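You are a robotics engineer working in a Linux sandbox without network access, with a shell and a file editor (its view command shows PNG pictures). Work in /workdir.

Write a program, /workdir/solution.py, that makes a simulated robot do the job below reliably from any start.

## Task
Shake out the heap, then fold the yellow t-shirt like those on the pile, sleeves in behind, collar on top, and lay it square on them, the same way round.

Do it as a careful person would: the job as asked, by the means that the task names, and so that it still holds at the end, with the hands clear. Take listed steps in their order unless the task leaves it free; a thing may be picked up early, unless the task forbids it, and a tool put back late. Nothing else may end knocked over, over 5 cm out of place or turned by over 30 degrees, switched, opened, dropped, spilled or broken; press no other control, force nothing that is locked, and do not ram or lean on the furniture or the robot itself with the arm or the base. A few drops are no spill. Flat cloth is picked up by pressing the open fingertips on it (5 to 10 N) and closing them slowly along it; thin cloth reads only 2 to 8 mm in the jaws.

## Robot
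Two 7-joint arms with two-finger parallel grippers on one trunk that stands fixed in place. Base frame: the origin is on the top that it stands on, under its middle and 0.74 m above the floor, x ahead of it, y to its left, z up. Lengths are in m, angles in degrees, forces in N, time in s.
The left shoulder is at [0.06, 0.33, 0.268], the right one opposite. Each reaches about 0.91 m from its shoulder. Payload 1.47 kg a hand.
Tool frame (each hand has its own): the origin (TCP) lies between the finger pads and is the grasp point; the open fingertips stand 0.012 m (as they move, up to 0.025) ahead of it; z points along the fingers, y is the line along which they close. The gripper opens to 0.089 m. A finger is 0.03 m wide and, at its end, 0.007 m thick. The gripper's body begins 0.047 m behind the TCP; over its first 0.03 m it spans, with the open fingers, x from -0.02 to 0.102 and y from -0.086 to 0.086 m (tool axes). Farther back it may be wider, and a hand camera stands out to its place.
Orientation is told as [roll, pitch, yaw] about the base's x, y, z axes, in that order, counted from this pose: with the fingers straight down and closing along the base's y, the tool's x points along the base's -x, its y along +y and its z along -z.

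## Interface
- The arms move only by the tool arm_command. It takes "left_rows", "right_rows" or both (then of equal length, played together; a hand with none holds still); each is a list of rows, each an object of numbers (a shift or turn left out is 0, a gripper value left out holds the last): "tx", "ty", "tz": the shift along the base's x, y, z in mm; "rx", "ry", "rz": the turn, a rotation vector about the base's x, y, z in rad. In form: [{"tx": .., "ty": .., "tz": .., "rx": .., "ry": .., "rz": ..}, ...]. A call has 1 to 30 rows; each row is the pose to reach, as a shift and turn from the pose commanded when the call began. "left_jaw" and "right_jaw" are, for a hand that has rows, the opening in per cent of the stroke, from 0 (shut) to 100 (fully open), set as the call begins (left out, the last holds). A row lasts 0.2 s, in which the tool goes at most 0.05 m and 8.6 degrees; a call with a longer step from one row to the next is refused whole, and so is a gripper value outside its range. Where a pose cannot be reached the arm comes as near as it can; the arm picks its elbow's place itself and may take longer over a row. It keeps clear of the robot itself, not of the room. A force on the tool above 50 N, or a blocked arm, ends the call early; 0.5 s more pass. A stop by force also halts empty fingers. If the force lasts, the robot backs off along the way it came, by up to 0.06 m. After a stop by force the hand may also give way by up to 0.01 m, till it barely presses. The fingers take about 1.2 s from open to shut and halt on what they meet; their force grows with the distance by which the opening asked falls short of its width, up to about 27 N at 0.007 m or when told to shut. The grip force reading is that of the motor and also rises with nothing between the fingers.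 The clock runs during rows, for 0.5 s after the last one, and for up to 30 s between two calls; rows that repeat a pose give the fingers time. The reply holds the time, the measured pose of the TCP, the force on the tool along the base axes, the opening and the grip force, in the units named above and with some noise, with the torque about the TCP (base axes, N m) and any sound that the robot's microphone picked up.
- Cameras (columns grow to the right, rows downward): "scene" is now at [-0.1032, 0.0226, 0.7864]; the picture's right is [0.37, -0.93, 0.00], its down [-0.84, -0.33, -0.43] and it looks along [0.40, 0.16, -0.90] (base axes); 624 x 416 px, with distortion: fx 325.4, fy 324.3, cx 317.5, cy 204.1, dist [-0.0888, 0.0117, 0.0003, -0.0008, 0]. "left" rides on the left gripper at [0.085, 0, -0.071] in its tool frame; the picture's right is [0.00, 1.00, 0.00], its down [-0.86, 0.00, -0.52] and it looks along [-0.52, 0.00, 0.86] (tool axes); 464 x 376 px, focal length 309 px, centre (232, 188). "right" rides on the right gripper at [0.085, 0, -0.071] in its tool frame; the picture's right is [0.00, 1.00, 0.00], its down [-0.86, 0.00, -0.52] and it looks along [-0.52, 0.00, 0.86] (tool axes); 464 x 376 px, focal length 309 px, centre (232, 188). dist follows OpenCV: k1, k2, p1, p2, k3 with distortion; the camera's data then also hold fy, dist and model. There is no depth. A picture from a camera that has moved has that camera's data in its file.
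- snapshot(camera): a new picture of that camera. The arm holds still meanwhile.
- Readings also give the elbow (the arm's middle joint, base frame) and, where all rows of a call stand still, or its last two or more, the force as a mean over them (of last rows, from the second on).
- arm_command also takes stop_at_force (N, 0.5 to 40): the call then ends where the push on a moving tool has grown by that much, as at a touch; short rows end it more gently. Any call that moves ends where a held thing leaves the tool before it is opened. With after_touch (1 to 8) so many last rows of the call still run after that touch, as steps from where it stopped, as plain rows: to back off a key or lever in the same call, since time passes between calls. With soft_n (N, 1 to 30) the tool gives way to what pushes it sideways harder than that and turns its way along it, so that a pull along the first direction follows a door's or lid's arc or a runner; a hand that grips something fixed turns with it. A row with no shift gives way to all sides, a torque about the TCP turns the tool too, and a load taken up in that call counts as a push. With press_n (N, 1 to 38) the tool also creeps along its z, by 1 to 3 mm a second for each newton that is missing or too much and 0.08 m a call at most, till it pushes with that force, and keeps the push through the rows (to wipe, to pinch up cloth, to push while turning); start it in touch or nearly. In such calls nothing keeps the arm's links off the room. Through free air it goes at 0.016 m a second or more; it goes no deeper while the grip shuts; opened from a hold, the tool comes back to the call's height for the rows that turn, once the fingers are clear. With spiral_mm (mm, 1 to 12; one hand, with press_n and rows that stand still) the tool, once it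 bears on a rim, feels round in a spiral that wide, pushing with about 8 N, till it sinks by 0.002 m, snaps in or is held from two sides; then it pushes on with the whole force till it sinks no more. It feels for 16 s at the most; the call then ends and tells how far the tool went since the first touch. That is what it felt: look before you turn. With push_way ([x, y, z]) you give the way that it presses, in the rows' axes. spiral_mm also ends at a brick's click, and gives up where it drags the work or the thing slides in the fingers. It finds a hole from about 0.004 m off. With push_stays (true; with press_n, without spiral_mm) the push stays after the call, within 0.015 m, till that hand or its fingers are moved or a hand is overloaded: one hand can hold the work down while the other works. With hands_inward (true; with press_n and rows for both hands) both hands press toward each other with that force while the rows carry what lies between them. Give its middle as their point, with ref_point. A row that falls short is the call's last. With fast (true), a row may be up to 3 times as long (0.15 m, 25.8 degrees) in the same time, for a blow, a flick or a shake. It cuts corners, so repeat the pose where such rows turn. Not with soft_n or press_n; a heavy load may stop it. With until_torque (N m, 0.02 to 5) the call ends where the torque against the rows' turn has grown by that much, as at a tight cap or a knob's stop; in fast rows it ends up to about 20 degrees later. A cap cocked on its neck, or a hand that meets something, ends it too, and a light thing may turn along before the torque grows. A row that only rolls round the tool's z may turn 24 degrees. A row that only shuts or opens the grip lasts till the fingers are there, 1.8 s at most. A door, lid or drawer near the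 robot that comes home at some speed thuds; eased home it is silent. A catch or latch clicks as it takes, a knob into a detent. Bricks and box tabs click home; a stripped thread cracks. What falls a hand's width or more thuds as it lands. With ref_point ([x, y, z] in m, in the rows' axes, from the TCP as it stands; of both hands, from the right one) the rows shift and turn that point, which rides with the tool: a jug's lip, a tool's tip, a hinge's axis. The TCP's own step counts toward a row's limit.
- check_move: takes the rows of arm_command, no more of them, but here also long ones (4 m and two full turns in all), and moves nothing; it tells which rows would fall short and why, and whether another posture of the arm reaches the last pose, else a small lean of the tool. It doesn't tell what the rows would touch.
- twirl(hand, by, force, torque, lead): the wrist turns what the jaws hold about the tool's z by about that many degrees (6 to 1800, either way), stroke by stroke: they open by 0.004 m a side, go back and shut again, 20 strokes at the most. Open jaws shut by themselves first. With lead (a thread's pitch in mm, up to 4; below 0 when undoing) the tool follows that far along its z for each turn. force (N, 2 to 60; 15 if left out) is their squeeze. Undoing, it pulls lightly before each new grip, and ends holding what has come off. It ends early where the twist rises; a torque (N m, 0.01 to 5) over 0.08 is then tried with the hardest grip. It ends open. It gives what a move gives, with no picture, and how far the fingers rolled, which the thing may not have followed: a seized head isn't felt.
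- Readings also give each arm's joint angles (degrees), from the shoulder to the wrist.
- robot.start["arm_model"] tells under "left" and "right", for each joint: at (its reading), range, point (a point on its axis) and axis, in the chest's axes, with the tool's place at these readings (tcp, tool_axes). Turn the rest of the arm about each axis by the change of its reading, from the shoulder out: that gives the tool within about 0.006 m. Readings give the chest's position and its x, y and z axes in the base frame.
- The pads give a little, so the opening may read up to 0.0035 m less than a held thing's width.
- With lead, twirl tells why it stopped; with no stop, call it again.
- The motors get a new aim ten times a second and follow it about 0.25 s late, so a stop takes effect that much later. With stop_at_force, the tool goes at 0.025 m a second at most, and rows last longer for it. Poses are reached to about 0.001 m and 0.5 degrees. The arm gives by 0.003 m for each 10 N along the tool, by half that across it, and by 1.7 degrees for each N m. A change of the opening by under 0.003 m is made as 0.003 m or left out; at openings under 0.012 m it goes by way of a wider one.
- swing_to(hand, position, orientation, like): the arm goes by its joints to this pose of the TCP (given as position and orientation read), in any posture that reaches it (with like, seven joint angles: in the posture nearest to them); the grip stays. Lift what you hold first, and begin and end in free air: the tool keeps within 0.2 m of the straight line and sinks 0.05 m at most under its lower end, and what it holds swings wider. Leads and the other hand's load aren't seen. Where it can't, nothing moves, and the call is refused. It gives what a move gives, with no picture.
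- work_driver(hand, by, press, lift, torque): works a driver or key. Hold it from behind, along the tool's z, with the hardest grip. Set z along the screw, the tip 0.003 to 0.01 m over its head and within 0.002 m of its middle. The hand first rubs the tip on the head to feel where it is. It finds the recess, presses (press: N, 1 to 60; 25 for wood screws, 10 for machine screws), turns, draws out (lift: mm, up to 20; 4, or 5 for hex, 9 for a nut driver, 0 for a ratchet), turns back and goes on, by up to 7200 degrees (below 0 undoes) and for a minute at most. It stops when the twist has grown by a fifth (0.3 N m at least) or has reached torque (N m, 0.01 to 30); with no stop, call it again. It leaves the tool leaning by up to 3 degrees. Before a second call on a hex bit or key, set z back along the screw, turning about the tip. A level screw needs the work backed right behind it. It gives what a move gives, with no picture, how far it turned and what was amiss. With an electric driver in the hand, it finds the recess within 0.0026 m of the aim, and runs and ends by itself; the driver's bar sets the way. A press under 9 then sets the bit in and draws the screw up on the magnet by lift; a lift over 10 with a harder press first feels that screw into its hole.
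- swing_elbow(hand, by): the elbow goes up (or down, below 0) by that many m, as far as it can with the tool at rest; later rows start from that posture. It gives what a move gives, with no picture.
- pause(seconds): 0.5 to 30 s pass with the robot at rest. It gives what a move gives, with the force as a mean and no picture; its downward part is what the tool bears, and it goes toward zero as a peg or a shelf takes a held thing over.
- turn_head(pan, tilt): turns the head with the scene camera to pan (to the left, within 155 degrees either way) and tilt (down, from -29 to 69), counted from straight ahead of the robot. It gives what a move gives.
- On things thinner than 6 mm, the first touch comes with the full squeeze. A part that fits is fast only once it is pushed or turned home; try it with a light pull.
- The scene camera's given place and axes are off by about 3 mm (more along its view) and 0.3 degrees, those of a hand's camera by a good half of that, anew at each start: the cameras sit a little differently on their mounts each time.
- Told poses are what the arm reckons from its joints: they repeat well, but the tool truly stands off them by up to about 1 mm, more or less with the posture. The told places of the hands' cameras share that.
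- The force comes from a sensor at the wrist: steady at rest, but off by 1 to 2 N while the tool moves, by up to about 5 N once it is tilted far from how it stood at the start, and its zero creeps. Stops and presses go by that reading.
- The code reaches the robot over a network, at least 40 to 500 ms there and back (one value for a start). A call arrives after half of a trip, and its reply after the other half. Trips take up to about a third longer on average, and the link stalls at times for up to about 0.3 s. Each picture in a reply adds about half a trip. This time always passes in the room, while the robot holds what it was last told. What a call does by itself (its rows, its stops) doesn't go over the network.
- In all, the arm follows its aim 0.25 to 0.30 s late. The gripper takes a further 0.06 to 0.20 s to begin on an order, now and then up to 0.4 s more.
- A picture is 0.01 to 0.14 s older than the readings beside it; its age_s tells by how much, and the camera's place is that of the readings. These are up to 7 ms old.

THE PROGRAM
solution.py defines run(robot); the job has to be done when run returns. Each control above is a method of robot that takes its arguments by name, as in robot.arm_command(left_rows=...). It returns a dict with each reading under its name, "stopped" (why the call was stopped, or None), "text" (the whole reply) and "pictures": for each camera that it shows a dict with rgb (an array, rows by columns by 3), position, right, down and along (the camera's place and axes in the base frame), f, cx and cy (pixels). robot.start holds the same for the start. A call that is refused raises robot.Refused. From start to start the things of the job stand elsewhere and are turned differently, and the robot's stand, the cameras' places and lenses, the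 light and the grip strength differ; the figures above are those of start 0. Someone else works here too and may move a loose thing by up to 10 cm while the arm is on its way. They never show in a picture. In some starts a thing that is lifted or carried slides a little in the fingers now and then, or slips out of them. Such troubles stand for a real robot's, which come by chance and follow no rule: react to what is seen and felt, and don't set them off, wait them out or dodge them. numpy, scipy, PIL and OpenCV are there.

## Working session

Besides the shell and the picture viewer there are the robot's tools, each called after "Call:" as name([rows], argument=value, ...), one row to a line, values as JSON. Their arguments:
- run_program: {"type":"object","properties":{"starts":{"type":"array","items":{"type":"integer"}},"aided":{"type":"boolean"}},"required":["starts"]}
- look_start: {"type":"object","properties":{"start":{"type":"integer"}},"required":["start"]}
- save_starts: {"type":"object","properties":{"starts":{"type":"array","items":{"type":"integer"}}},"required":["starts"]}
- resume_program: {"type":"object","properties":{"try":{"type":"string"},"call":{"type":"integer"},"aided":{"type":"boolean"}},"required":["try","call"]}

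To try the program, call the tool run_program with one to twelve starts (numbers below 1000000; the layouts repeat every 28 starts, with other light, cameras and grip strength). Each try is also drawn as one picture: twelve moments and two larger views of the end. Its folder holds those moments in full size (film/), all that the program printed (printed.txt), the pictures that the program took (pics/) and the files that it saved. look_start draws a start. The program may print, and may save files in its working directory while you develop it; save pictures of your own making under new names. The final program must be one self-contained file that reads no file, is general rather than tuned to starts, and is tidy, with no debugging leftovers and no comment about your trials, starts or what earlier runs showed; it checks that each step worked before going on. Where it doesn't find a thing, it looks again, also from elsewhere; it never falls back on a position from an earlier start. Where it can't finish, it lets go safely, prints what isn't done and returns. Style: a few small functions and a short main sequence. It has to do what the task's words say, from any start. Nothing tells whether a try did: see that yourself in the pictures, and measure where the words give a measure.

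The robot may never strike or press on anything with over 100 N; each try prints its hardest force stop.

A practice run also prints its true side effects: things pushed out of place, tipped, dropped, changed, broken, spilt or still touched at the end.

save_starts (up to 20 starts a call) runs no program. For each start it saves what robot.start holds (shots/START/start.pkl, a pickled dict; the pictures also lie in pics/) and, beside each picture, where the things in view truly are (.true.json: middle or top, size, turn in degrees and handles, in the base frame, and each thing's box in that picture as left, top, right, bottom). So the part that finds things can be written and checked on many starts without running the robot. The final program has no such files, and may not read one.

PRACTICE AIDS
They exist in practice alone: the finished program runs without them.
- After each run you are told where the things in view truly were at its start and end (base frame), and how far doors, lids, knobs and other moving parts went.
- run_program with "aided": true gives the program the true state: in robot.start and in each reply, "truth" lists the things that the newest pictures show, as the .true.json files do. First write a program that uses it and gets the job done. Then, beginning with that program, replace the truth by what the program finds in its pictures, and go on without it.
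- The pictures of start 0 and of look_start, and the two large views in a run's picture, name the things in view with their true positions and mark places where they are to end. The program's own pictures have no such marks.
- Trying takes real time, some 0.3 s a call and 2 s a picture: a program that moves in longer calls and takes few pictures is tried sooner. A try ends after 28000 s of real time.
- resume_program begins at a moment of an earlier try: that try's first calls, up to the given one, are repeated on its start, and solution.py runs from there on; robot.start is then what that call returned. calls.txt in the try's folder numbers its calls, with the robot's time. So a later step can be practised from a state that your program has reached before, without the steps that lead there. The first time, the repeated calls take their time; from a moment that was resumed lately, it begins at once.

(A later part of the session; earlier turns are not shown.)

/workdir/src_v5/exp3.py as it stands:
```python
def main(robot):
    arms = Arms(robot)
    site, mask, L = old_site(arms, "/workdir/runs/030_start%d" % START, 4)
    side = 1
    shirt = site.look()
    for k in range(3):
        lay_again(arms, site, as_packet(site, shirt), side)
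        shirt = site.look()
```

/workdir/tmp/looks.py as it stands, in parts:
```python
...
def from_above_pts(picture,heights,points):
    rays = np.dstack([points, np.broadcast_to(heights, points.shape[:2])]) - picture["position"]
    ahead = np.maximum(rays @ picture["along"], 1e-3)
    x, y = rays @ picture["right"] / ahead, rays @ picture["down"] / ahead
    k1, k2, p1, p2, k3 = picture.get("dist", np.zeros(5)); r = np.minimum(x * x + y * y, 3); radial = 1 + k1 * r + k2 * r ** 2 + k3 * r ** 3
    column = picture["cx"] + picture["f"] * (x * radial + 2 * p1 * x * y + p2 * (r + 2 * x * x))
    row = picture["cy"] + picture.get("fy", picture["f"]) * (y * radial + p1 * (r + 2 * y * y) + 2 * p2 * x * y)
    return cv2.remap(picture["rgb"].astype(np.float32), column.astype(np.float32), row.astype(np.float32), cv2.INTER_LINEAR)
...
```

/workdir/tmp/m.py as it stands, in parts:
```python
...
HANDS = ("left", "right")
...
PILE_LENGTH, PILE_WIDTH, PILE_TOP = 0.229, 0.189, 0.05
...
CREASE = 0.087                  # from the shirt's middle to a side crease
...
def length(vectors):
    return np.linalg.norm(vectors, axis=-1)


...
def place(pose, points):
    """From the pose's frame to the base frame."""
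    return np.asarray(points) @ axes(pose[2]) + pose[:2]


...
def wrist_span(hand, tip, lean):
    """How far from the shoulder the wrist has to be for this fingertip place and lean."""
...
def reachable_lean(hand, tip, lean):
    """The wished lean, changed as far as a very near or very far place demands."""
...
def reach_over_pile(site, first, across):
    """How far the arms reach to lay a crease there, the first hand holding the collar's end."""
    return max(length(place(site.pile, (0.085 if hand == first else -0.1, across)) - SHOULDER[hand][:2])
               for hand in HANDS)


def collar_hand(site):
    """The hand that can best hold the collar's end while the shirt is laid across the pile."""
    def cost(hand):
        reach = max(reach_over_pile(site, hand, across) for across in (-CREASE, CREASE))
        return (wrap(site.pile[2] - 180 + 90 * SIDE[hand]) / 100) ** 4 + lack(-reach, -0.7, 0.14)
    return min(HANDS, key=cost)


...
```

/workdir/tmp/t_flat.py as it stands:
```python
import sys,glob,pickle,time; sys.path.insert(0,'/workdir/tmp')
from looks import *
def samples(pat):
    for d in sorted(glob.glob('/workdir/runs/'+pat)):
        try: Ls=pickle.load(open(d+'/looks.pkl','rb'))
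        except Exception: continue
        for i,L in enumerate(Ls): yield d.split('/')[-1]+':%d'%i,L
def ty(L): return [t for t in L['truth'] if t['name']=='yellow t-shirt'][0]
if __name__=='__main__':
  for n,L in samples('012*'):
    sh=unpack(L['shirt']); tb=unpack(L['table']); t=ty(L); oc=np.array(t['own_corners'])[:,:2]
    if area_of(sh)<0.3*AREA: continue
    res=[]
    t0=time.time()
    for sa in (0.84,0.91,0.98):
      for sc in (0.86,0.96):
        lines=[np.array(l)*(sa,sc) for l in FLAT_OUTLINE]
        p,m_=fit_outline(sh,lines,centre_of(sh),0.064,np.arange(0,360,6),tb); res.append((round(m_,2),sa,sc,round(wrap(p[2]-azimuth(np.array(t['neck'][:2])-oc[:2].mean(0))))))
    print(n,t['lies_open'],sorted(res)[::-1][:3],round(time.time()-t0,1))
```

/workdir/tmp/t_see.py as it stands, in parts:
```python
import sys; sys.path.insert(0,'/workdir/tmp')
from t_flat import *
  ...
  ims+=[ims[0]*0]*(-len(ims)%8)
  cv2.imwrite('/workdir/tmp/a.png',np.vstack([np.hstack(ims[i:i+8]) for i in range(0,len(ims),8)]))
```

Call:
run_program(starts=[353,354,355,357,358,359,360,361,362,363,364,366], aided=true)

```text
start 353: the program ran to its end; ended at 354 s after 161 calls; force stops 0; side effects: none; picture: runs/034_start353/film.png
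truly, at the start (base frame, m): yellow t-shirt middle [0.394, 0.033, 0.028], its own corners (two of the hem, then the upper outer ends) [[0.417, -0.028, 0.002], [0.47, 0.047, 0.002], [0.473, 0.088, 0.001], [0.355, -0.052, 0.001]], the middle of its top edge [0.35, 0.125, 0.002], 20% lying open; folded red t-shirt middle [0.616, 0.203, 0.039], turned 76.0 degrees; folded blue t-shirt middle [0.611, 0.215, 0.018], turned 74.0 degrees; bamboo board middle [0.611, 0.208, 0.004], turned 75.0 degrees
truly, at the end (base frame, m): yellow t-shirt middle [0.619, 0.204, 0.061], its own corners (two of the hem, then the upper outer ends) [[0.527, 0.204, 0.06], [0.547, 0.25, 0.051], [0.597, 0.176, 0.051], [0.593, 0.258, 0.059]], the middle of its top edge [0.505, 0.228, 0.049], 30% lying open
Done: the shirt lies folded on the pile.

start 354: the program ran to its end; ended at 329 s after 164 calls; force stops 0; side effects: none; picture: runs/034_start354/film.png
truly, at the start (base frame, m): yellow t-shirt middle [0.305, 0.151, 0.028], its own corners (two of the hem, then the upper outer ends) [[0.344, 0.098, 0.002], [0.375, 0.185, 0.002], [0.367, 0.225, 0.001], [0.29, 0.058, 0.001]], the middle of its top edge [0.239, 0.228, 0.002], 20% lying open; folded red t-shirt middle [0.573, 0.233, 0.039], turned 27.0 degrees; folded blue t-shirt middle [0.575, 0.244, 0.018], turned 25.0 degrees; bamboo board middle [0.573, 0.24, 0.004], turned 26.0 degrees
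truly, at the end (base frame, m): yellow t-shirt middle [0.578, 0.22, 0.062], its own corners (two of the hem, then the upper outer ends) [[0.502, 0.299, 0.051], [0.551, 0.287, 0.051], [0.526, 0.218, 0.05], [0.599, 0.262, 0.059]], the middle of its top edge [0.535, 0.325, 0.052], 28% lying open
Done: the shirt lies folded on the pile.

start 355: the program ran to its end; ended at 340 s after 165 calls; force stops 0; side effects: none; picture: runs/034_start355/film.png
truly, at the start (base frame, m): yellow t-shirt middle [0.131, 0.019, 0.028], its own corners (two of the hem, then the upper outer ends) [[0.184, -0.021, 0.002], [0.189, 0.071, 0.002], [0.17, 0.107, 0.001], [0.143, -0.074, 0.001]], the middle of its top edge [0.046, 0.074, 0.002], 21% lying open; folded red t-shirt middle [0.361, 0.139, 0.039], turned 37.0 degrees; folded blue t-shirt middle [0.365, 0.156, 0.018], turned 35.0 degrees; bamboo board middle [0.359, 0.146, 0.004], turned 36.0 degrees
truly, at the end (base frame, m): yellow t-shirt middle [0.377, 0.147, 0.063], its own corners (two of the hem, then the upper outer ends) [[0.365, 0.222, 0.051], [0.397, 0.24, 0.055], [0.339, 0.148, 0.058], [0.399, 0.192, 0.051]], the middle of its top edge [0.301, 0.234, 0.051], 27% lying open
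Done: the shirt lies folded on the pile.

start 357: the program ran to its end; ended at 331 s after 162 calls; force stops 0; side effects: none; picture: runs/034_start357/film.png
truly, at the start (base frame, m): yellow t-shirt middle [0.36, 0.02, 0.028], its own corners (two of the hem, then the upper outer ends) [[0.37, -0.044, 0.002], [0.437, 0.018, 0.002], [0.449, 0.057, 0.001], [0.303, -0.054, 0.001]], the middle of its top edge [0.336, 0.12, 0.002], 20% lying open; folded red t-shirt middle [0.56, 0.171, 0.039], turned 33.0 degrees; folded blue t-shirt middle [0.563, 0.186, 0.018], turned 30.0 degrees; bamboo board middle [0.559, 0.179, 0.004], turned 32.0 degrees
truly, at the end (base frame, m): yellow t-shirt middle [0.566, 0.169, 0.061], its own corners (two of the hem, then the upper outer ends) [[0.493, 0.226, 0.051], [0.534, 0.249, 0.051], [0.524, 0.158, 0.051], [0.573, 0.214, 0.059]], the middle of its top edge [0.504, 0.27, 0.05], 30% lying open
Done: the shirt lies folded on the pile.

start 358: the program ran to its end; ended at 349 s after 164 calls; force stops 0; side effects: none; picture: runs/034_start358/film.png
truly, at the start (base frame, m): yellow t-shirt middle [0.255, -0.014, 0.028], its own corners (two of the hem, then the upper outer ends) [[0.292, -0.068, 0.002], [0.325, 0.017, 0.002], [0.319, 0.058, 0.001], [0.237, -0.106, 0.001]], the middle of its top edge [0.19, 0.065, 0.002], 21% lying open; folded red t-shirt middle [0.464, 0.116, 0.039], turned 23.0 degrees; folded blue t-shirt middle [0.465, 0.125, 0.018], turned 20.0 degrees; bamboo board middle [0.464, 0.124, 0.004], turned 22.0 degrees
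truly, at the end (base frame, m): yellow t-shirt middle [0.468, 0.114, 0.062], its own corners (two of the hem, then the upper outer ends) [[0.447, 0.187, 0.059], [0.477, 0.191, 0.063], [0.412, 0.131, 0.059], [0.5, 0.163, 0.05]], the middle of its top edge [0.416, 0.222, 0.049], 29% lying open
Done: the shirt lies folded on the pile.

start 359: the program ran to its end; ended at 350 s after 161 calls; force stops 0; side effects: none; picture: runs/034_start359/film.png
truly, at the start (base frame, m): yellow t-shirt middle [0.5, -0.009, 0.028], its own corners (two of the hem, then the upper outer ends) [[0.563, -0.026, 0.002], [0.534, 0.06, 0.002], [0.503, 0.087, 0.001], [0.545, -0.091, 0.001]], the middle of its top edge [0.4, 0.01, 0.002], 20% lying open; folded red t-shirt middle [0.516, 0.275, 0.039], turned 81.0 degrees; folded blue t-shirt middle [0.507, 0.289, 0.018], turned 78.0 degrees; bamboo board middle [0.51, 0.28, 0.004], turned 79.0 degrees
truly, at the end (base frame, m): yellow t-shirt middle [0.521, 0.269, 0.061], its own corners (two of the hem, then the upper outer ends) [[0.438, 0.278, 0.053], [0.44, 0.289, 0.051], [0.491, 0.219, 0.05], [0.497, 0.32, 0.059]], the middle of its top edge [0.407, 0.295, 0.051], 28% lying open
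Done: the shirt lies folded on the pile.

start 360: the program ran to its end; ended at 362 s after 164 calls; force stops 0; side effects: none; picture: runs/034_start360/film.png
truly, at the start (base frame, m): yellow t-shirt middle [0.315, 0.013, 0.028], its own corners (two of the hem, then the upper outer ends) [[0.354, -0.039, 0.002], [0.385, 0.048, 0.002], [0.377, 0.088, 0.001], [0.3, -0.079, 0.001]], the middle of its top edge [0.248, 0.09, 0.002], 21% lying open; folded red t-shirt middle [0.453, 0.214, 0.039], turned 45.0 degrees; folded blue t-shirt middle [0.452, 0.228, 0.018], turned 42.0 degrees; bamboo board middle [0.451, 0.221, 0.004], turned 43.0 degrees
truly, at the end (base frame, m): yellow t-shirt middle [0.456, 0.21, 0.061], its own corners (two of the hem, then the upper outer ends) [[0.416, 0.273, 0.057], [0.427, 0.319, 0.051], [0.462, 0.187, 0.054], [0.446, 0.262, 0.053]], the middle of its top edge [0.376, 0.295, 0.051], 30% lying open
Done: the shirt lies folded on the pile.

start 361: the program ran to its end; ended at 531 s after 269 calls; force stops 0; side effects: none; picture: runs/034_start361/film.png
truly, at the start (base frame, m): yellow t-shirt middle [0.187, 0.019, 0.028], its own corners (two of the hem, then the upper outer ends) [[0.23, -0.03, 0.002], [0.254, 0.058, 0.002], [0.243, 0.098, 0.001], [0.179, -0.074, 0.001]], the middle of its top edge [0.115, 0.092, 0.002], 20% lying open; folded red t-shirt middle [0.441, 0.168, 0.039], turned 71.0 degrees; folded blue t-shirt middle [0.436, 0.181, 0.018], turned 68.0 degrees; bamboo board middle [0.436, 0.174, 0.004], turned 70.0 degrees
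truly, at the end (base frame, m): yellow t-shirt middle [0.448, 0.174, 0.061], its own corners (two of the hem, then the upper outer ends) [[0.339, 0.158, 0.051], [0.38, 0.207, 0.051], [0.408, 0.147, 0.051], [0.435, 0.218, 0.06]], the middle of its top edge [0.338, 0.205, 0.051], 30% lying open
Trying again: the cloth slipped out of the fingers
Done: the shirt lies folded on the pile.

start 362: the program ran to its end; ended at 384 s after 164 calls; force stops 0; side effects: none; picture: runs/034_start362/film.png
truly, at the start (base frame, m): yellow t-shirt middle [0.214, -0.011, 0.028], its own corners (two of the hem, then the upper outer ends) [[0.243, -0.069, 0.002], [0.288, 0.011, 0.002], [0.288, 0.051, 0.003], [0.183, -0.099, 0.001]], the middle of its top edge [0.161, 0.077, 0.002], 21% lying open; folded red t-shirt middle [0.355, 0.147, 0.039], turned 51.0 degrees; folded blue t-shirt middle [0.347, 0.159, 0.018], turned 49.0 degrees; bamboo board middle [0.352, 0.154, 0.004], turned 50.0 degrees
truly, at the end (base frame, m): yellow t-shirt middle [0.365, 0.145, 0.061], its own corners (two of the hem, then the upper outer ends) [[0.309, 0.188, 0.055], [0.344, 0.216, 0.061], [0.307, 0.145, 0.058], [0.38, 0.211, 0.051]], the middle of its top edge [0.26, 0.216, 0.052], 30% lying open
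Done: the shirt lies folded on the pile.

start 363: the program ran to its end; ended at 308 s after 163 calls; force stops 0; side effects: none; picture: runs/034_start363/film.png
truly, at the start (base frame, m): yellow t-shirt middle [0.413, -0.088, 0.028], its own corners (two of the hem, then the upper outer ends) [[0.464, -0.13, 0.002], [0.473, -0.038, 0.002], [0.456, -0.001, 0.001], [0.421, -0.181, 0.001]], the middle of its top edge [0.33, -0.029, 0.002], 20% lying open; folded red t-shirt middle [0.466, 0.262, 0.039], turned 66.0 degrees; folded blue t-shirt middle [0.461, 0.268, 0.018], turned 64.0 degrees; bamboo board middle [0.461, 0.268, 0.004], turned 65.0 degrees
truly, at the end (base frame, m): yellow t-shirt middle [0.466, 0.265, 0.061], its own corners (two of the hem, then the upper outer ends) [[0.354, 0.278, 0.051], [0.384, 0.315, 0.051], [0.434, 0.23, 0.05], [0.448, 0.31, 0.06]], the middle of its top edge [0.371, 0.305, 0.056], 28% lying open
Done: the shirt lies folded on the pile.

start 364: the program ran to its end; ended at 330 s after 165 calls; force stops 0; side effects: none; picture: runs/034_start364/film.png
truly, at the start (base frame, m): yellow t-shirt middle [0.213, 0.093, 0.028], its own corners (two of the hem, then the upper outer ends) [[0.227, 0.029, 0.002], [0.291, 0.095, 0.002], [0.3, 0.135, 0.001], [0.162, 0.015, 0.001]], the middle of its top edge [0.184, 0.19, 0.002], 20% lying open; folded red t-shirt middle [0.451, 0.178, 0.039], turned 49.0 degrees; folded blue t-shirt middle [0.446, 0.191, 0.018], turned 46.0 degrees; bamboo board middle [0.449, 0.185, 0.004], turned 48.0 degrees
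truly, at the end (base frame, m): yellow t-shirt middle [0.452, 0.172, 0.06], its own corners (two of the hem, then the upper outer ends) [[0.359, 0.195, 0.051], [0.396, 0.226, 0.055], [0.396, 0.15, 0.058], [0.445, 0.207, 0.051]], the middle of its top edge [0.375, 0.265, 0.05], 30% lying open
Done: the shirt lies folded on the pile.

start 366: the program ran to its end; ended at 327 s after 163 calls; force stops 0; side effects: none; picture: runs/034_start366/film.png
truly, at the start (base frame, m): yellow t-shirt middle [0.276, 0.153, 0.028], its own corners (two of the hem, then the upper outer ends) [[0.287, 0.089, 0.002], [0.354, 0.152, 0.002], [0.365, 0.191, 0.001], [0.22, 0.079, 0.001]], the middle of its top edge [0.253, 0.253, 0.002], 21% lying open; folded red t-shirt middle [0.507, 0.25, 0.039], turned 29.0 degrees; folded blue t-shirt middle [0.51, 0.262, 0.018], turned 26.0 degrees; bamboo board middle [0.507, 0.257, 0.004], turned 27.0 degrees
truly, at the end (base frame, m): yellow t-shirt middle [0.512, 0.242, 0.061], its own corners (two of the hem, then the upper outer ends) [[0.432, 0.306, 0.057], [0.5, 0.326, 0.065], [0.467, 0.226, 0.051], [0.512, 0.299, 0.064]], the middle of its top edge [0.466, 0.35, 0.051], 29% lying open
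Done: the shirt lies folded on the pile.
```

```bash
cd /workdir; cat > tmp/shots.py <<'EOF'
import sys; sys.path.insert(0,'/workdir/tmp')
from t_see import *
rows=[]; tag=sys.argv[2]
for d in sorted(glob.glob('/workdir/runs/'+sys.argv[1])):
    try: S=pickle.load(open(d+'/shots.pkl','rb'))
    except Exception: continue
    S=[s for s in S if s['hand']=='fold' and s['tag'] in tag.split(',')]
    S.sort(key=lambda s:(s['k']>0,s['name']))
    ims=[]
    for s in S[-int(sys.argv[3]):]:
        px=0.001; N=170; M=230
        al=0.0-np.arange(N)*px; ac=(0.06-np.arange(M)*px)*s['side']
        pts=place(s['pile'],np.stack(np.meshgrid(al,ac,indexing='ij'),-1))
        v=from_above_pts(s['picture'],0.06,pts); v=v*220/np.percentile(v[...,0],95)
        im=np.ascontiguousarray(v.clip(0,255).astype(np.uint8)[...,::-1])
        cv2.rectangle(im,(-5,-5),(int((0.06+PILE_WIDTH/2)/px),int(PILE_LENGTH/2/px)),(255,255,255),1)
        cv2.putText(im,'%s %s %d %s'%(d[-3:],s['name'],s['k'],s['tag']),(3,N-5),0,0.45,(255,255,255),1); ims.append(im)
    rows.append(ims)
W=max(map(len,rows)); rows=[np.hstack(r+[r[0]*0]*(W-len(r))) for r in rows]
if len(sys.argv)>4: h=len(rows)//2; rows=[np.hstack(p) for p in zip(rows[:h],rows[h:])]
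cv2.imwrite('/workdir/tmp/a.png',np.vstack(rows))
EOF
python3 tmp/shots.py '034*' late 5; grep -h -B3 -A3 SETBACK runs/034_start361/log.txt | cut -c1-400
```

```text
[98 195 r849]   TEXT swing_elbow ['right hand out of reach, approached as far as the arm can: row 1']
[98 195 r849] elbows [[39.0, -11.0, -5.0, 79.0], [-29.0, -32.0, 36.0, 86.0]] [[39.0, -11.0, -5.0, 79.0], [-7.0, -26.0, 27.0, 87.0]]
[100 197 r865] after pull_taut l [0.363, 0.147, 0.497, -12.801, 0.0, 0.0] gap=0.0000 F=[0.2, 0.1, -0.1] q=[38, -12, -5, 80, -1, 112, 20] | r [0.295, -0.145, 0.497, -12.8, 0.0, 0.0] gap=0.0029 F=[-0.1, -0.1, -0.8] q=[-7, -26, 27, 88, 13, 116, 35] |
[101 200 r884] SETBACK ('the cloth slipped out of the fingers',) ['run:1158', 'run:1018', 'fold:1003', 'shake_out:758', 'shake:600', 'check_held:582']
[101 200 r884] before put_down l [0.363, 0.147, 0.497, -12.801, 0.0, 0.0] gap=0.0000 F=[0.4, 0.2, 0.0] q=[37, -12, -4, 79, -1, 112, 19] | r [0.295, -0.145, 0.497, -12.8, 0.0, 0.0] gap=0.0029 F=[-0.1, -0.2, -0.9] q=[-6, -26, 26, 88, 12, 116, 36] |
[107 213 r950]   TEXT swing_elbow ['right hand out of reach, approached as far as the arm can: row 1']
[107 213 r950] elbows [[-69.0, -21.0, -2.0, 122.0], [37.0, 32.0, 57.0, 60.0]] [[-69.0, -21.0, -2.0, 122.0], [59.0, 24.0, 18.0, 62.0]]
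```

View /workdir/tmp/a.png

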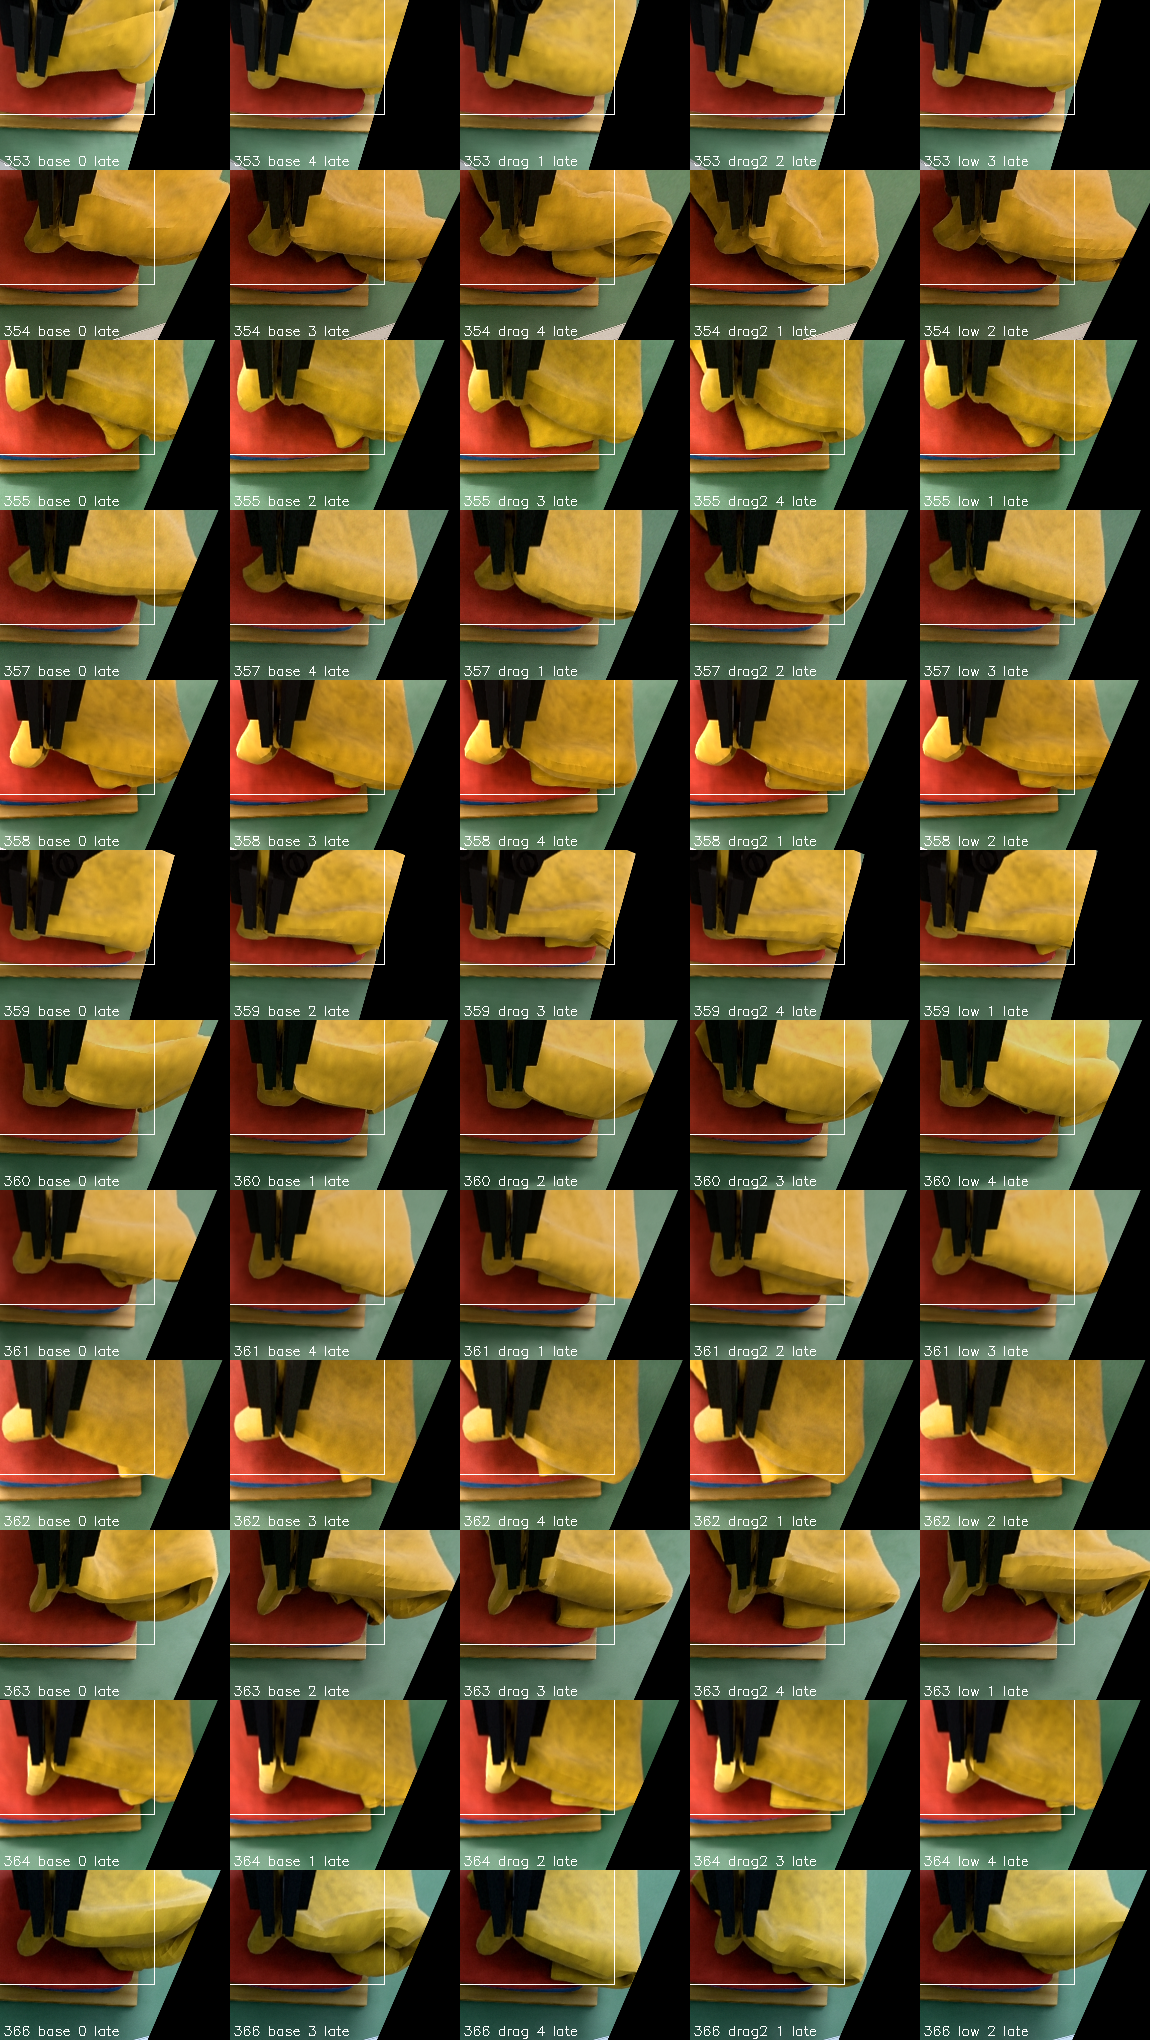

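```bash
cd /workdir && python3 tmp/shots.py '034*' turn 5; cp tmp/a.png tmp/b.png; python3 tmp/packets.py '034*'
```

```text
(no output)
```

View /workdir/tmp/b.png

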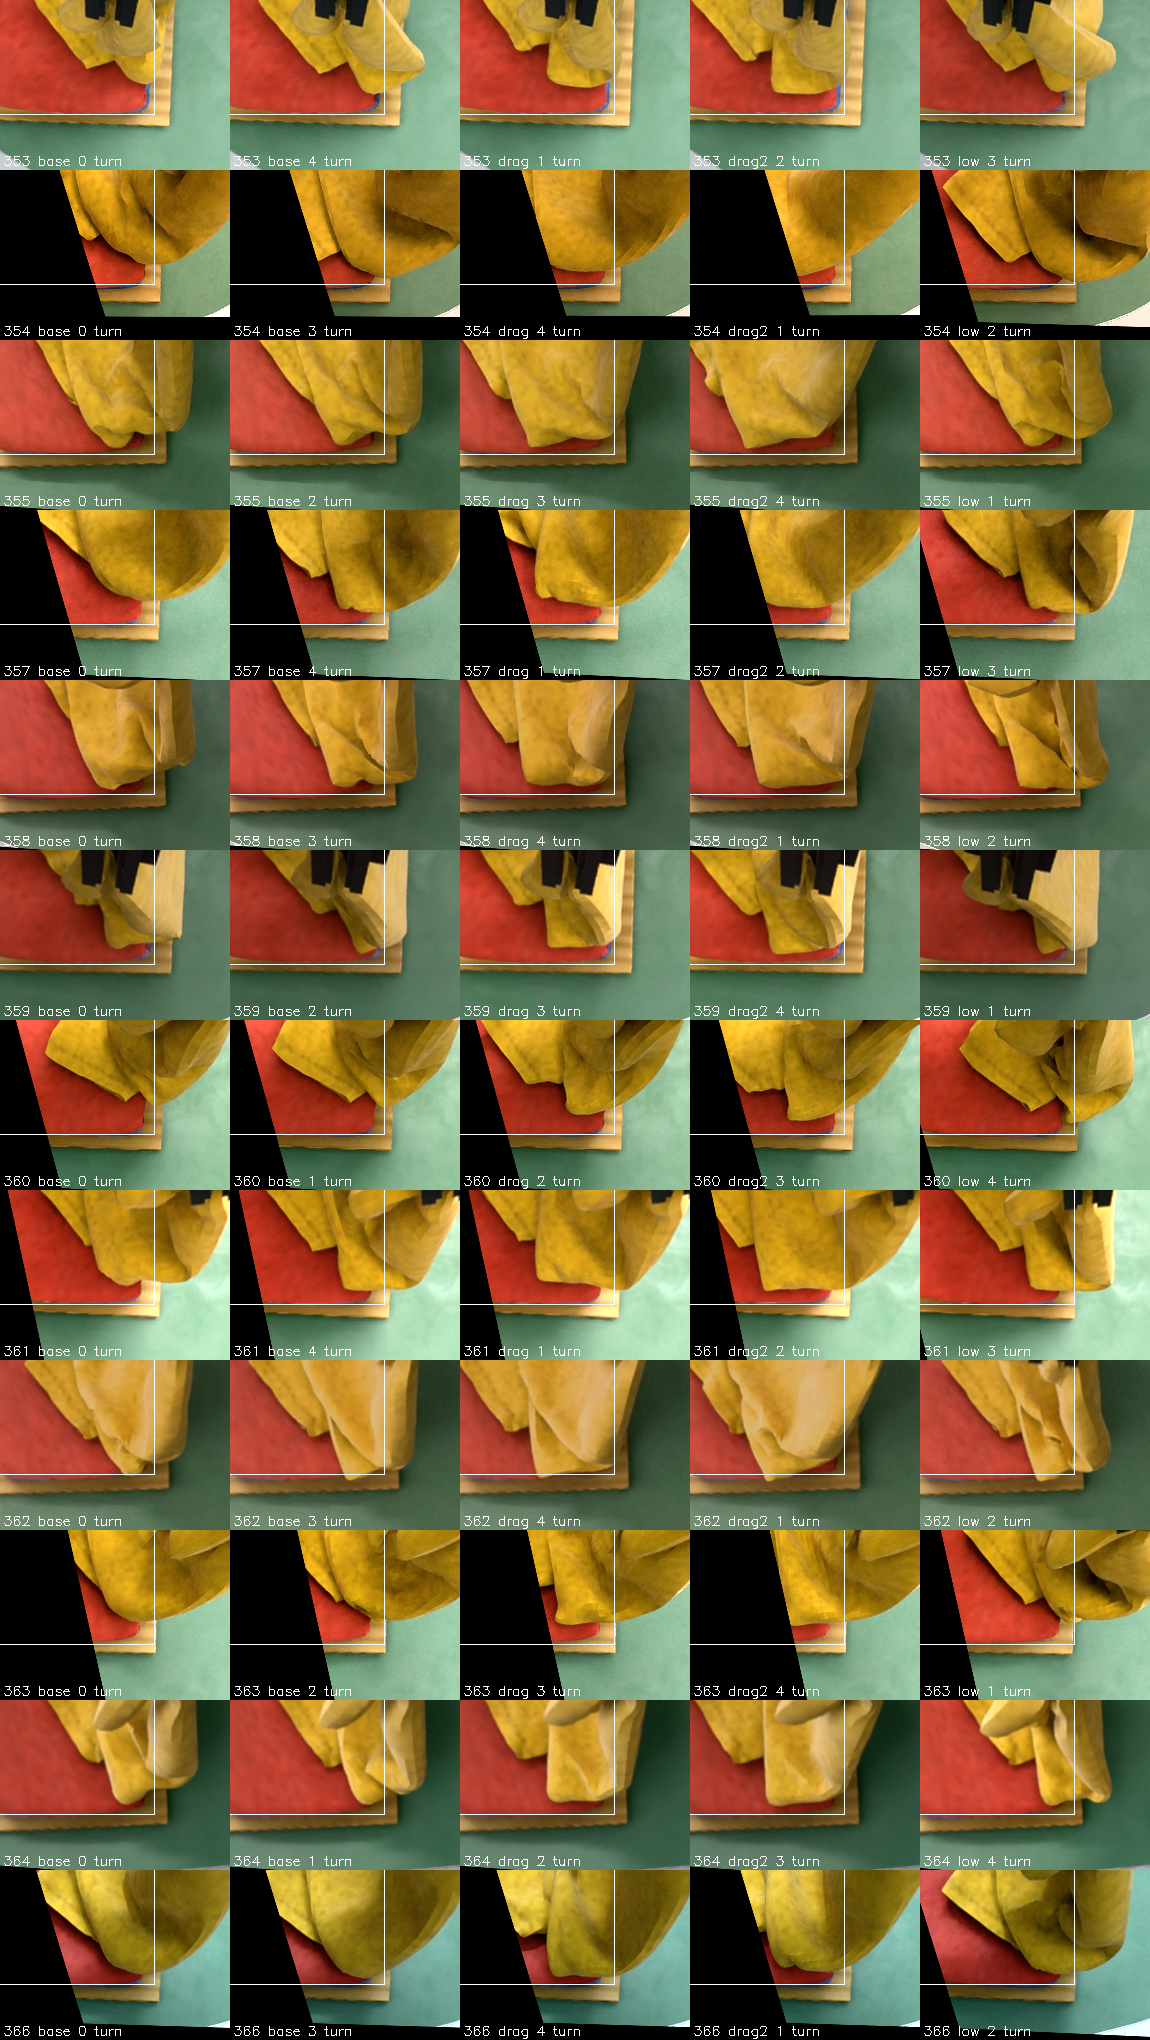

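View /workdir/tmp/a.png

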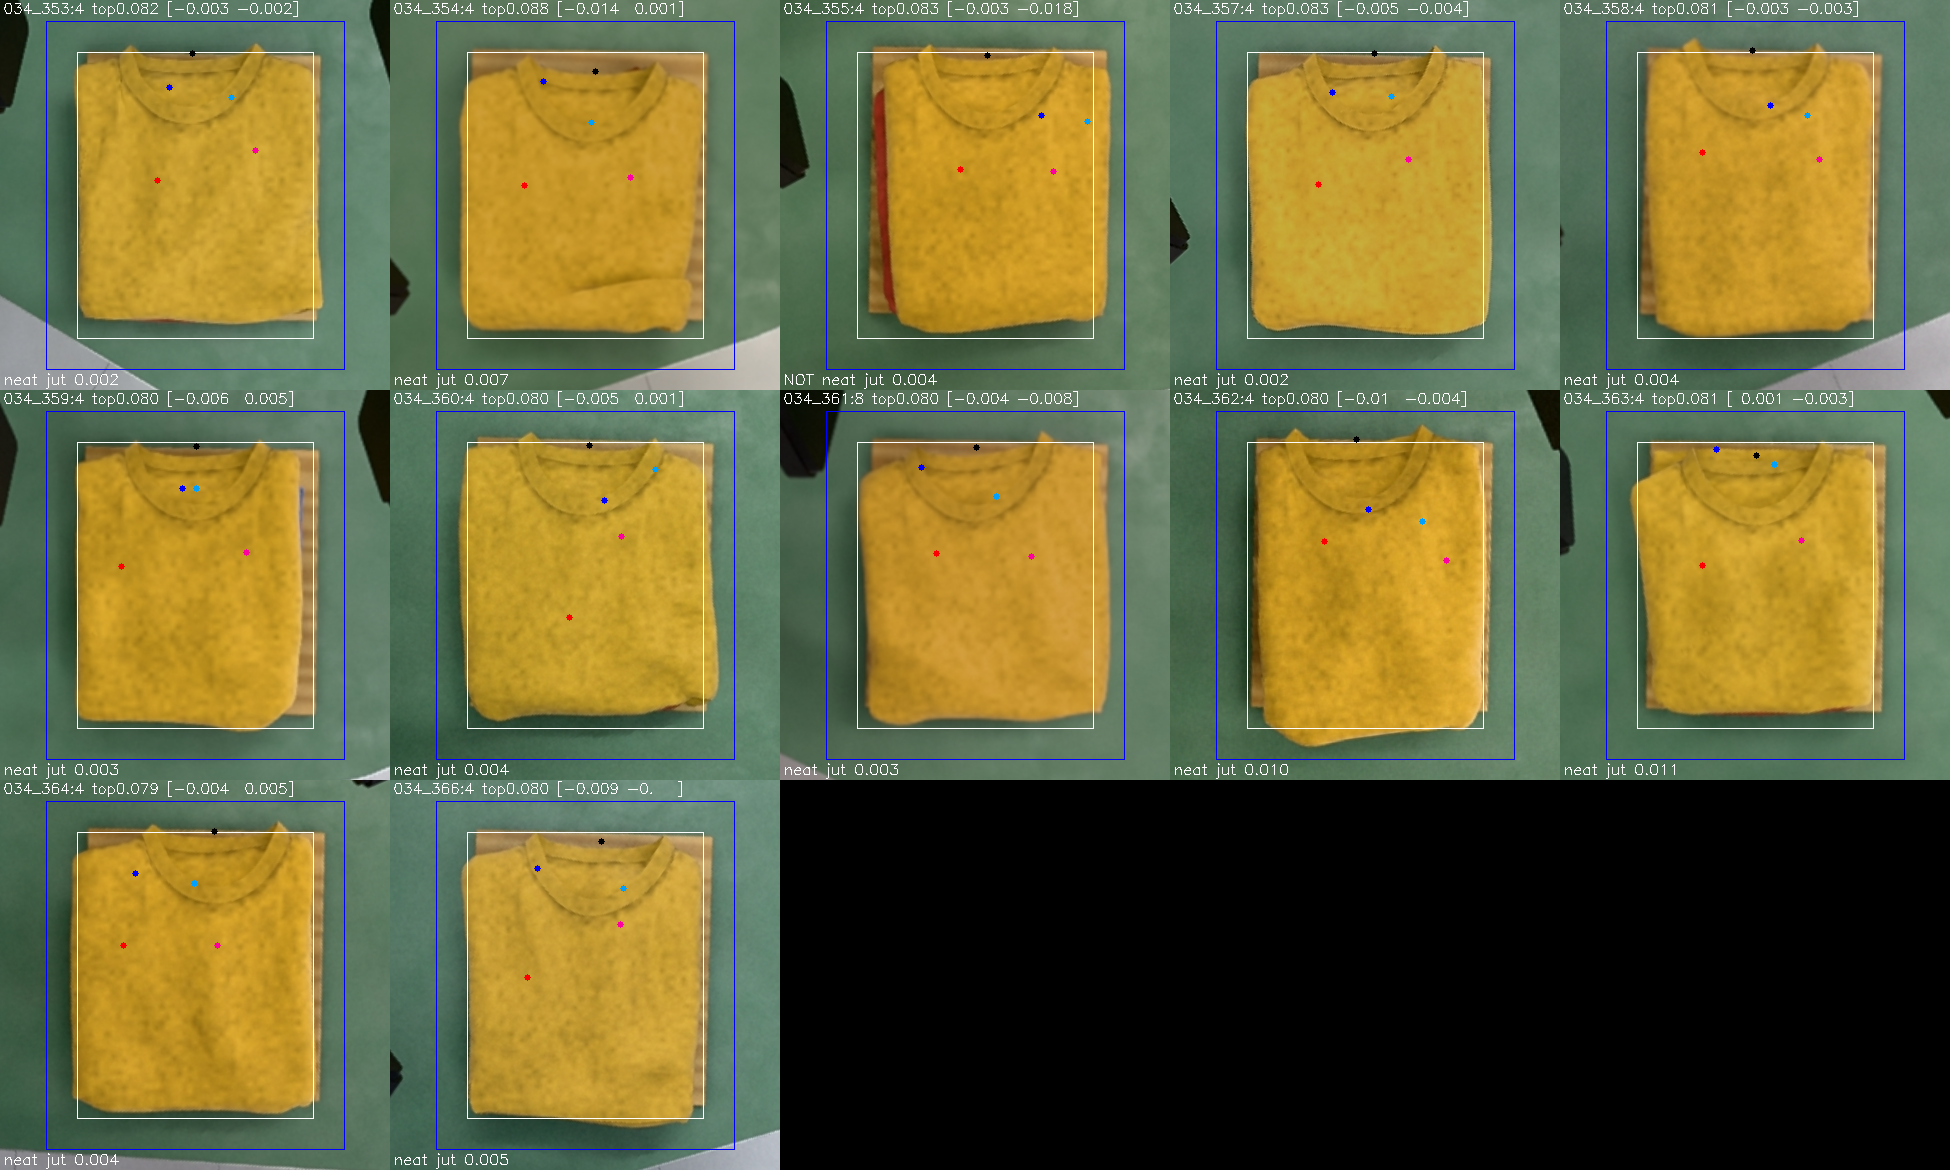

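```bash
cd /workdir && cat tmp/t_see.py | head -30; python3 - <<'EOF'
import sys; sys.path.insert(0,'/workdir/tmp')
from t_see import *
class S: pass
for i in range(28):
    th=json.load(open(f'/workdir/shots/{i}/pics/000_scene.true.json'))['things']
    r=[t for t in th if t['name'].startswith('folded red')][0]
    s=S(); s.pile=np.array([*r['centre'][:2],r['yaw']+90]); f=collar_hand(s)
    reach={sd:reach_over_pile(s,f,sd*CREASE) for sd in(-1,1)}; near=min(reach,key=reach.get)
    out=[]
    for ac,h in((-0.097,0.18),(-0.14,0.175)):
        worst=0;ln=0
        for hand in HANDS:
            tip=np.array([*place(s.pile,(0.085 if hand==f else -0.1,near*ac)),PILE_TOP+h]); lean=reachable_lean(hand,tip,np.zeros(2))
            worst=max(worst,wrist_span(hand,tip,lean)); ln=max(ln,length(lean))
        out.append('%.3f lean %2.0f'%(worst,ln))
    print(i,np.round(s.pile,2),f,{k:round(v,2) for k,v in reach.items()},out)
EOF
```

```text
import sys; sys.path.insert(0,'/workdir/tmp')
from t_flat import *
import m
def site_from(L):
    s=Site.__new__(Site); s.table=unpack(L['table']); s.pile=L['pile']; s.draw_charts()
    s.lengthwise=max(np.diff(cv2.boxPoints(cv2.minAreaRect(contour_of(s.table))),axis=0),key=length)[::-1]; return s
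def reshirt(L,s):
    view=from_above(L['picture'],s.drape+0.005)
    return Shirt(filled(contour_of(tidy(is_yellow(view,s)|is_hidden(view)&unpack(L['shirt'])))),view,L['picture'])
TR=[]
for nm in('fit_outline','find_seam'):
    def w(f):
        def g(*a,**k): r=f(*a,**k); TR.append(round(r[1],2)); return r
        return g
    setattr(m,nm,w(getattr(m,nm)))
if __name__=='__main__':
  ims=[]
  for n,L in samples(sys.argv[1]):
    i=int(n.split(':')[1])
    if len(sys.argv)>2 and str(i) not in sys.argv[2]: continue
    s=site_from(L); sh=reshirt(L,s); t0=time.time(); L['shirt']=np.packbits(sh.mask); TR.clear()
    if lies_on_pile(s,sh): kind='packet %s'%is_neat(s,sh); L['pinches']=None
    elif (h:=find_half(s,sh)) is not None: kind='half'; L['pinches']={'left':np.array([*place(h,(0.012,CREASE)),h[2]+90]),'right':np.array([*place(h,(0.185,CREASE)),h[2]+90])}
    elif (f:=find_flat(s,sh)) is not None: L['pinches'],c=middle_pinches(s,sh,f); kind='flat %.1f'%c
    else:
        held=None if i==0 else np.array(ty(L)['own_corners'])[2:,:2] if i==1 else np.array(ty(L)['own_corners'])[:2,:2]
        sp,hem=choose_corners(s,sh,held); l=azimuth(sp['left']-sp['right']); L['pinches']={h:closing_way(s,sp[h],l) for h in HANDS}; kind='hem' if hem else 'any'
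    print(n,kind,TR,'axis %.0f'%(azimuth(s.lengthwise)%180),'%.1fs'%(time.time()-t0))
    ims.append(tile(L,n[9:]+' '+kind,half=0.15 if i==0 else 0.28,px=0.0024*(0.15/0.28 if i==0 else 1))[:232,:232])
  ims+=[ims[0]*0]*(-len(ims)%8)Traceback (most recent call last):
  File "<stdin>", line 5, in <module>
NameError: name 'json' is not defined. Did you forget to import 'json'?
```

```bash
cd /workdir && cat > tmp/t_reach.py <<'EOF'
import sys,json; sys.path.insert(0,'/workdir/tmp')
from t_see import *
class S: pass
for i in range(28):
    th=json.load(open(f'/workdir/shots/{i}/pics/000_scene.true.json'))['things']
    r=[t for t in th if t['name'].startswith('folded red')][0]
    s=S(); s.pile=np.array([*r['centre'][:2],r['yaw']+90]); f=collar_hand(s)
    reach={sd:reach_over_pile(s,f,sd*CREASE) for sd in(-1,1)}; near=min(reach,key=reach.get)
    out=[]
    for ac,h in((-0.097,0.18),(-0.14,0.175)):
        worst=0;ln=0
        for hand in HANDS:
            tip=np.array([*place(s.pile,(0.085 if hand==f else -0.1,near*ac)),PILE_TOP+h]); lean=reachable_lean(hand,tip,np.zeros(2))
            worst=max(worst,wrist_span(hand,tip,lean)); ln=max(ln,length(lean))
        out.append('%.3f lean %2.0f'%(worst,ln))
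    print(i,np.round(s.pile,2),f,np.round(list(reach.values()),2),out)
EOF
python3 tmp/t_reach.py
```

```text
0 [  0.45   0.18 139.  ] left [0.73 0.56] ['0.612 lean 19', '0.613 lean 27']
1 [5.00e-01 1.00e-01 1.34e+02] left [0.7  0.53] ['0.613 lean 14', '0.612 lean 22']
2 [  0.51   0.25 119.  ] left [0.78 0.62] ['0.613 lean 30', '0.613 lean 40']
3 [  0.46   0.33 199.  ] right [0.77 0.65] ['0.615 lean 26', '0.613 lean 34']
4 [  0.48   0.18 115.  ] left [0.71 0.54] ['0.615 lean 14', '0.612 lean 22']
5 [  0.48   0.33 207.  ] right [0.76 0.67] ['0.614 lean 25', '0.614 lean 31']
6 [  0.57   0.2  126.  ] left [0.81 0.64] ['0.613 lean 37', '0.613 lean 49']
7 [5.30e-01 1.10e-01 1.45e+02] left [0.76 0.59] ['0.614 lean 24', '0.612 lean 33']
8 [2.50e-01 1.40e-01 2.27e+02] right [0.47 0.4 ] ['0.467 lean 12', '0.488 lean 23']
9 [  0.52   0.24 164.  ] left [0.85 0.7 ] ['0.613 lean 49', '0.632 lean 85']
10 [  0.49   0.26 144.  ] left [0.82 0.65] ['0.613 lean 39', '0.614 lean 53']
11 [  0.53   0.17 133.  ] left [0.77 0.6 ] ['0.615 lean 27', '0.614 lean 37']
12 [  0.52   0.14 133.  ] left [0.75 0.58] ['0.614 lean 22', '0.613 lean 31']
13 [  0.48   0.18 136.  ] left [0.75 0.57] ['0.613 lean 22', '0.612 lean 31']
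14 [  0.6    0.17 136.  ] left [0.83 0.66] ['0.613 lean 42', '0.614 lean 59']
15 [  0.57   0.2  143.  ] left [0.84 0.67] ['0.615 lean 43', '0.614 lean 62']
16 [  0.51   0.46 183.  ] right [0.95 0.79] ['0.685 lean 85', '0.724 lean 85']
17 [  0.62   0.2  166.  ] right [0.81 0.67] ['0.613 lean 36', '0.615 lean 47']
18 [  0.57   0.23 117.  ] left [0.82 0.65] ['0.613 lean 38', '0.615 lean 51']
19 [  0.36   0.14 127.  ] left [0.62 0.45] ['0.598 lean  0', '0.615 lean  4']
20 [  0.52   0.26 174.  ] right [0.79 0.63] ['0.612 lean 31', '0.614 lean 40']
21 [  0.56   0.17 123.  ] left [0.78 0.61] ['0.611 lean 30', '0.612 lean 40']
22 [  0.46   0.12 113.  ] left [0.65 0.48] ['0.613 lean  3', '0.613 lean 11']
23 [  0.52   0.28 171.  ] right [0.8  0.64] ['0.615 lean 34', '0.615 lean 45']
24 [  0.45   0.21 135.  ] left [0.75 0.58] ['0.612 lean 23', '0.615 lean 31']
25 [  0.44   0.17 161.  ] left [0.74 0.59] ['0.614 lean 21', '0.612 lean 30']
26 [  0.36   0.15 141.  ] left [0.64 0.47] ['0.615 lean  2', '0.611 lean 10']
27 [  0.47   0.26 156.  ] left [0.83 0.66] ['0.612 lean 41', '0.614 lean 54']
```

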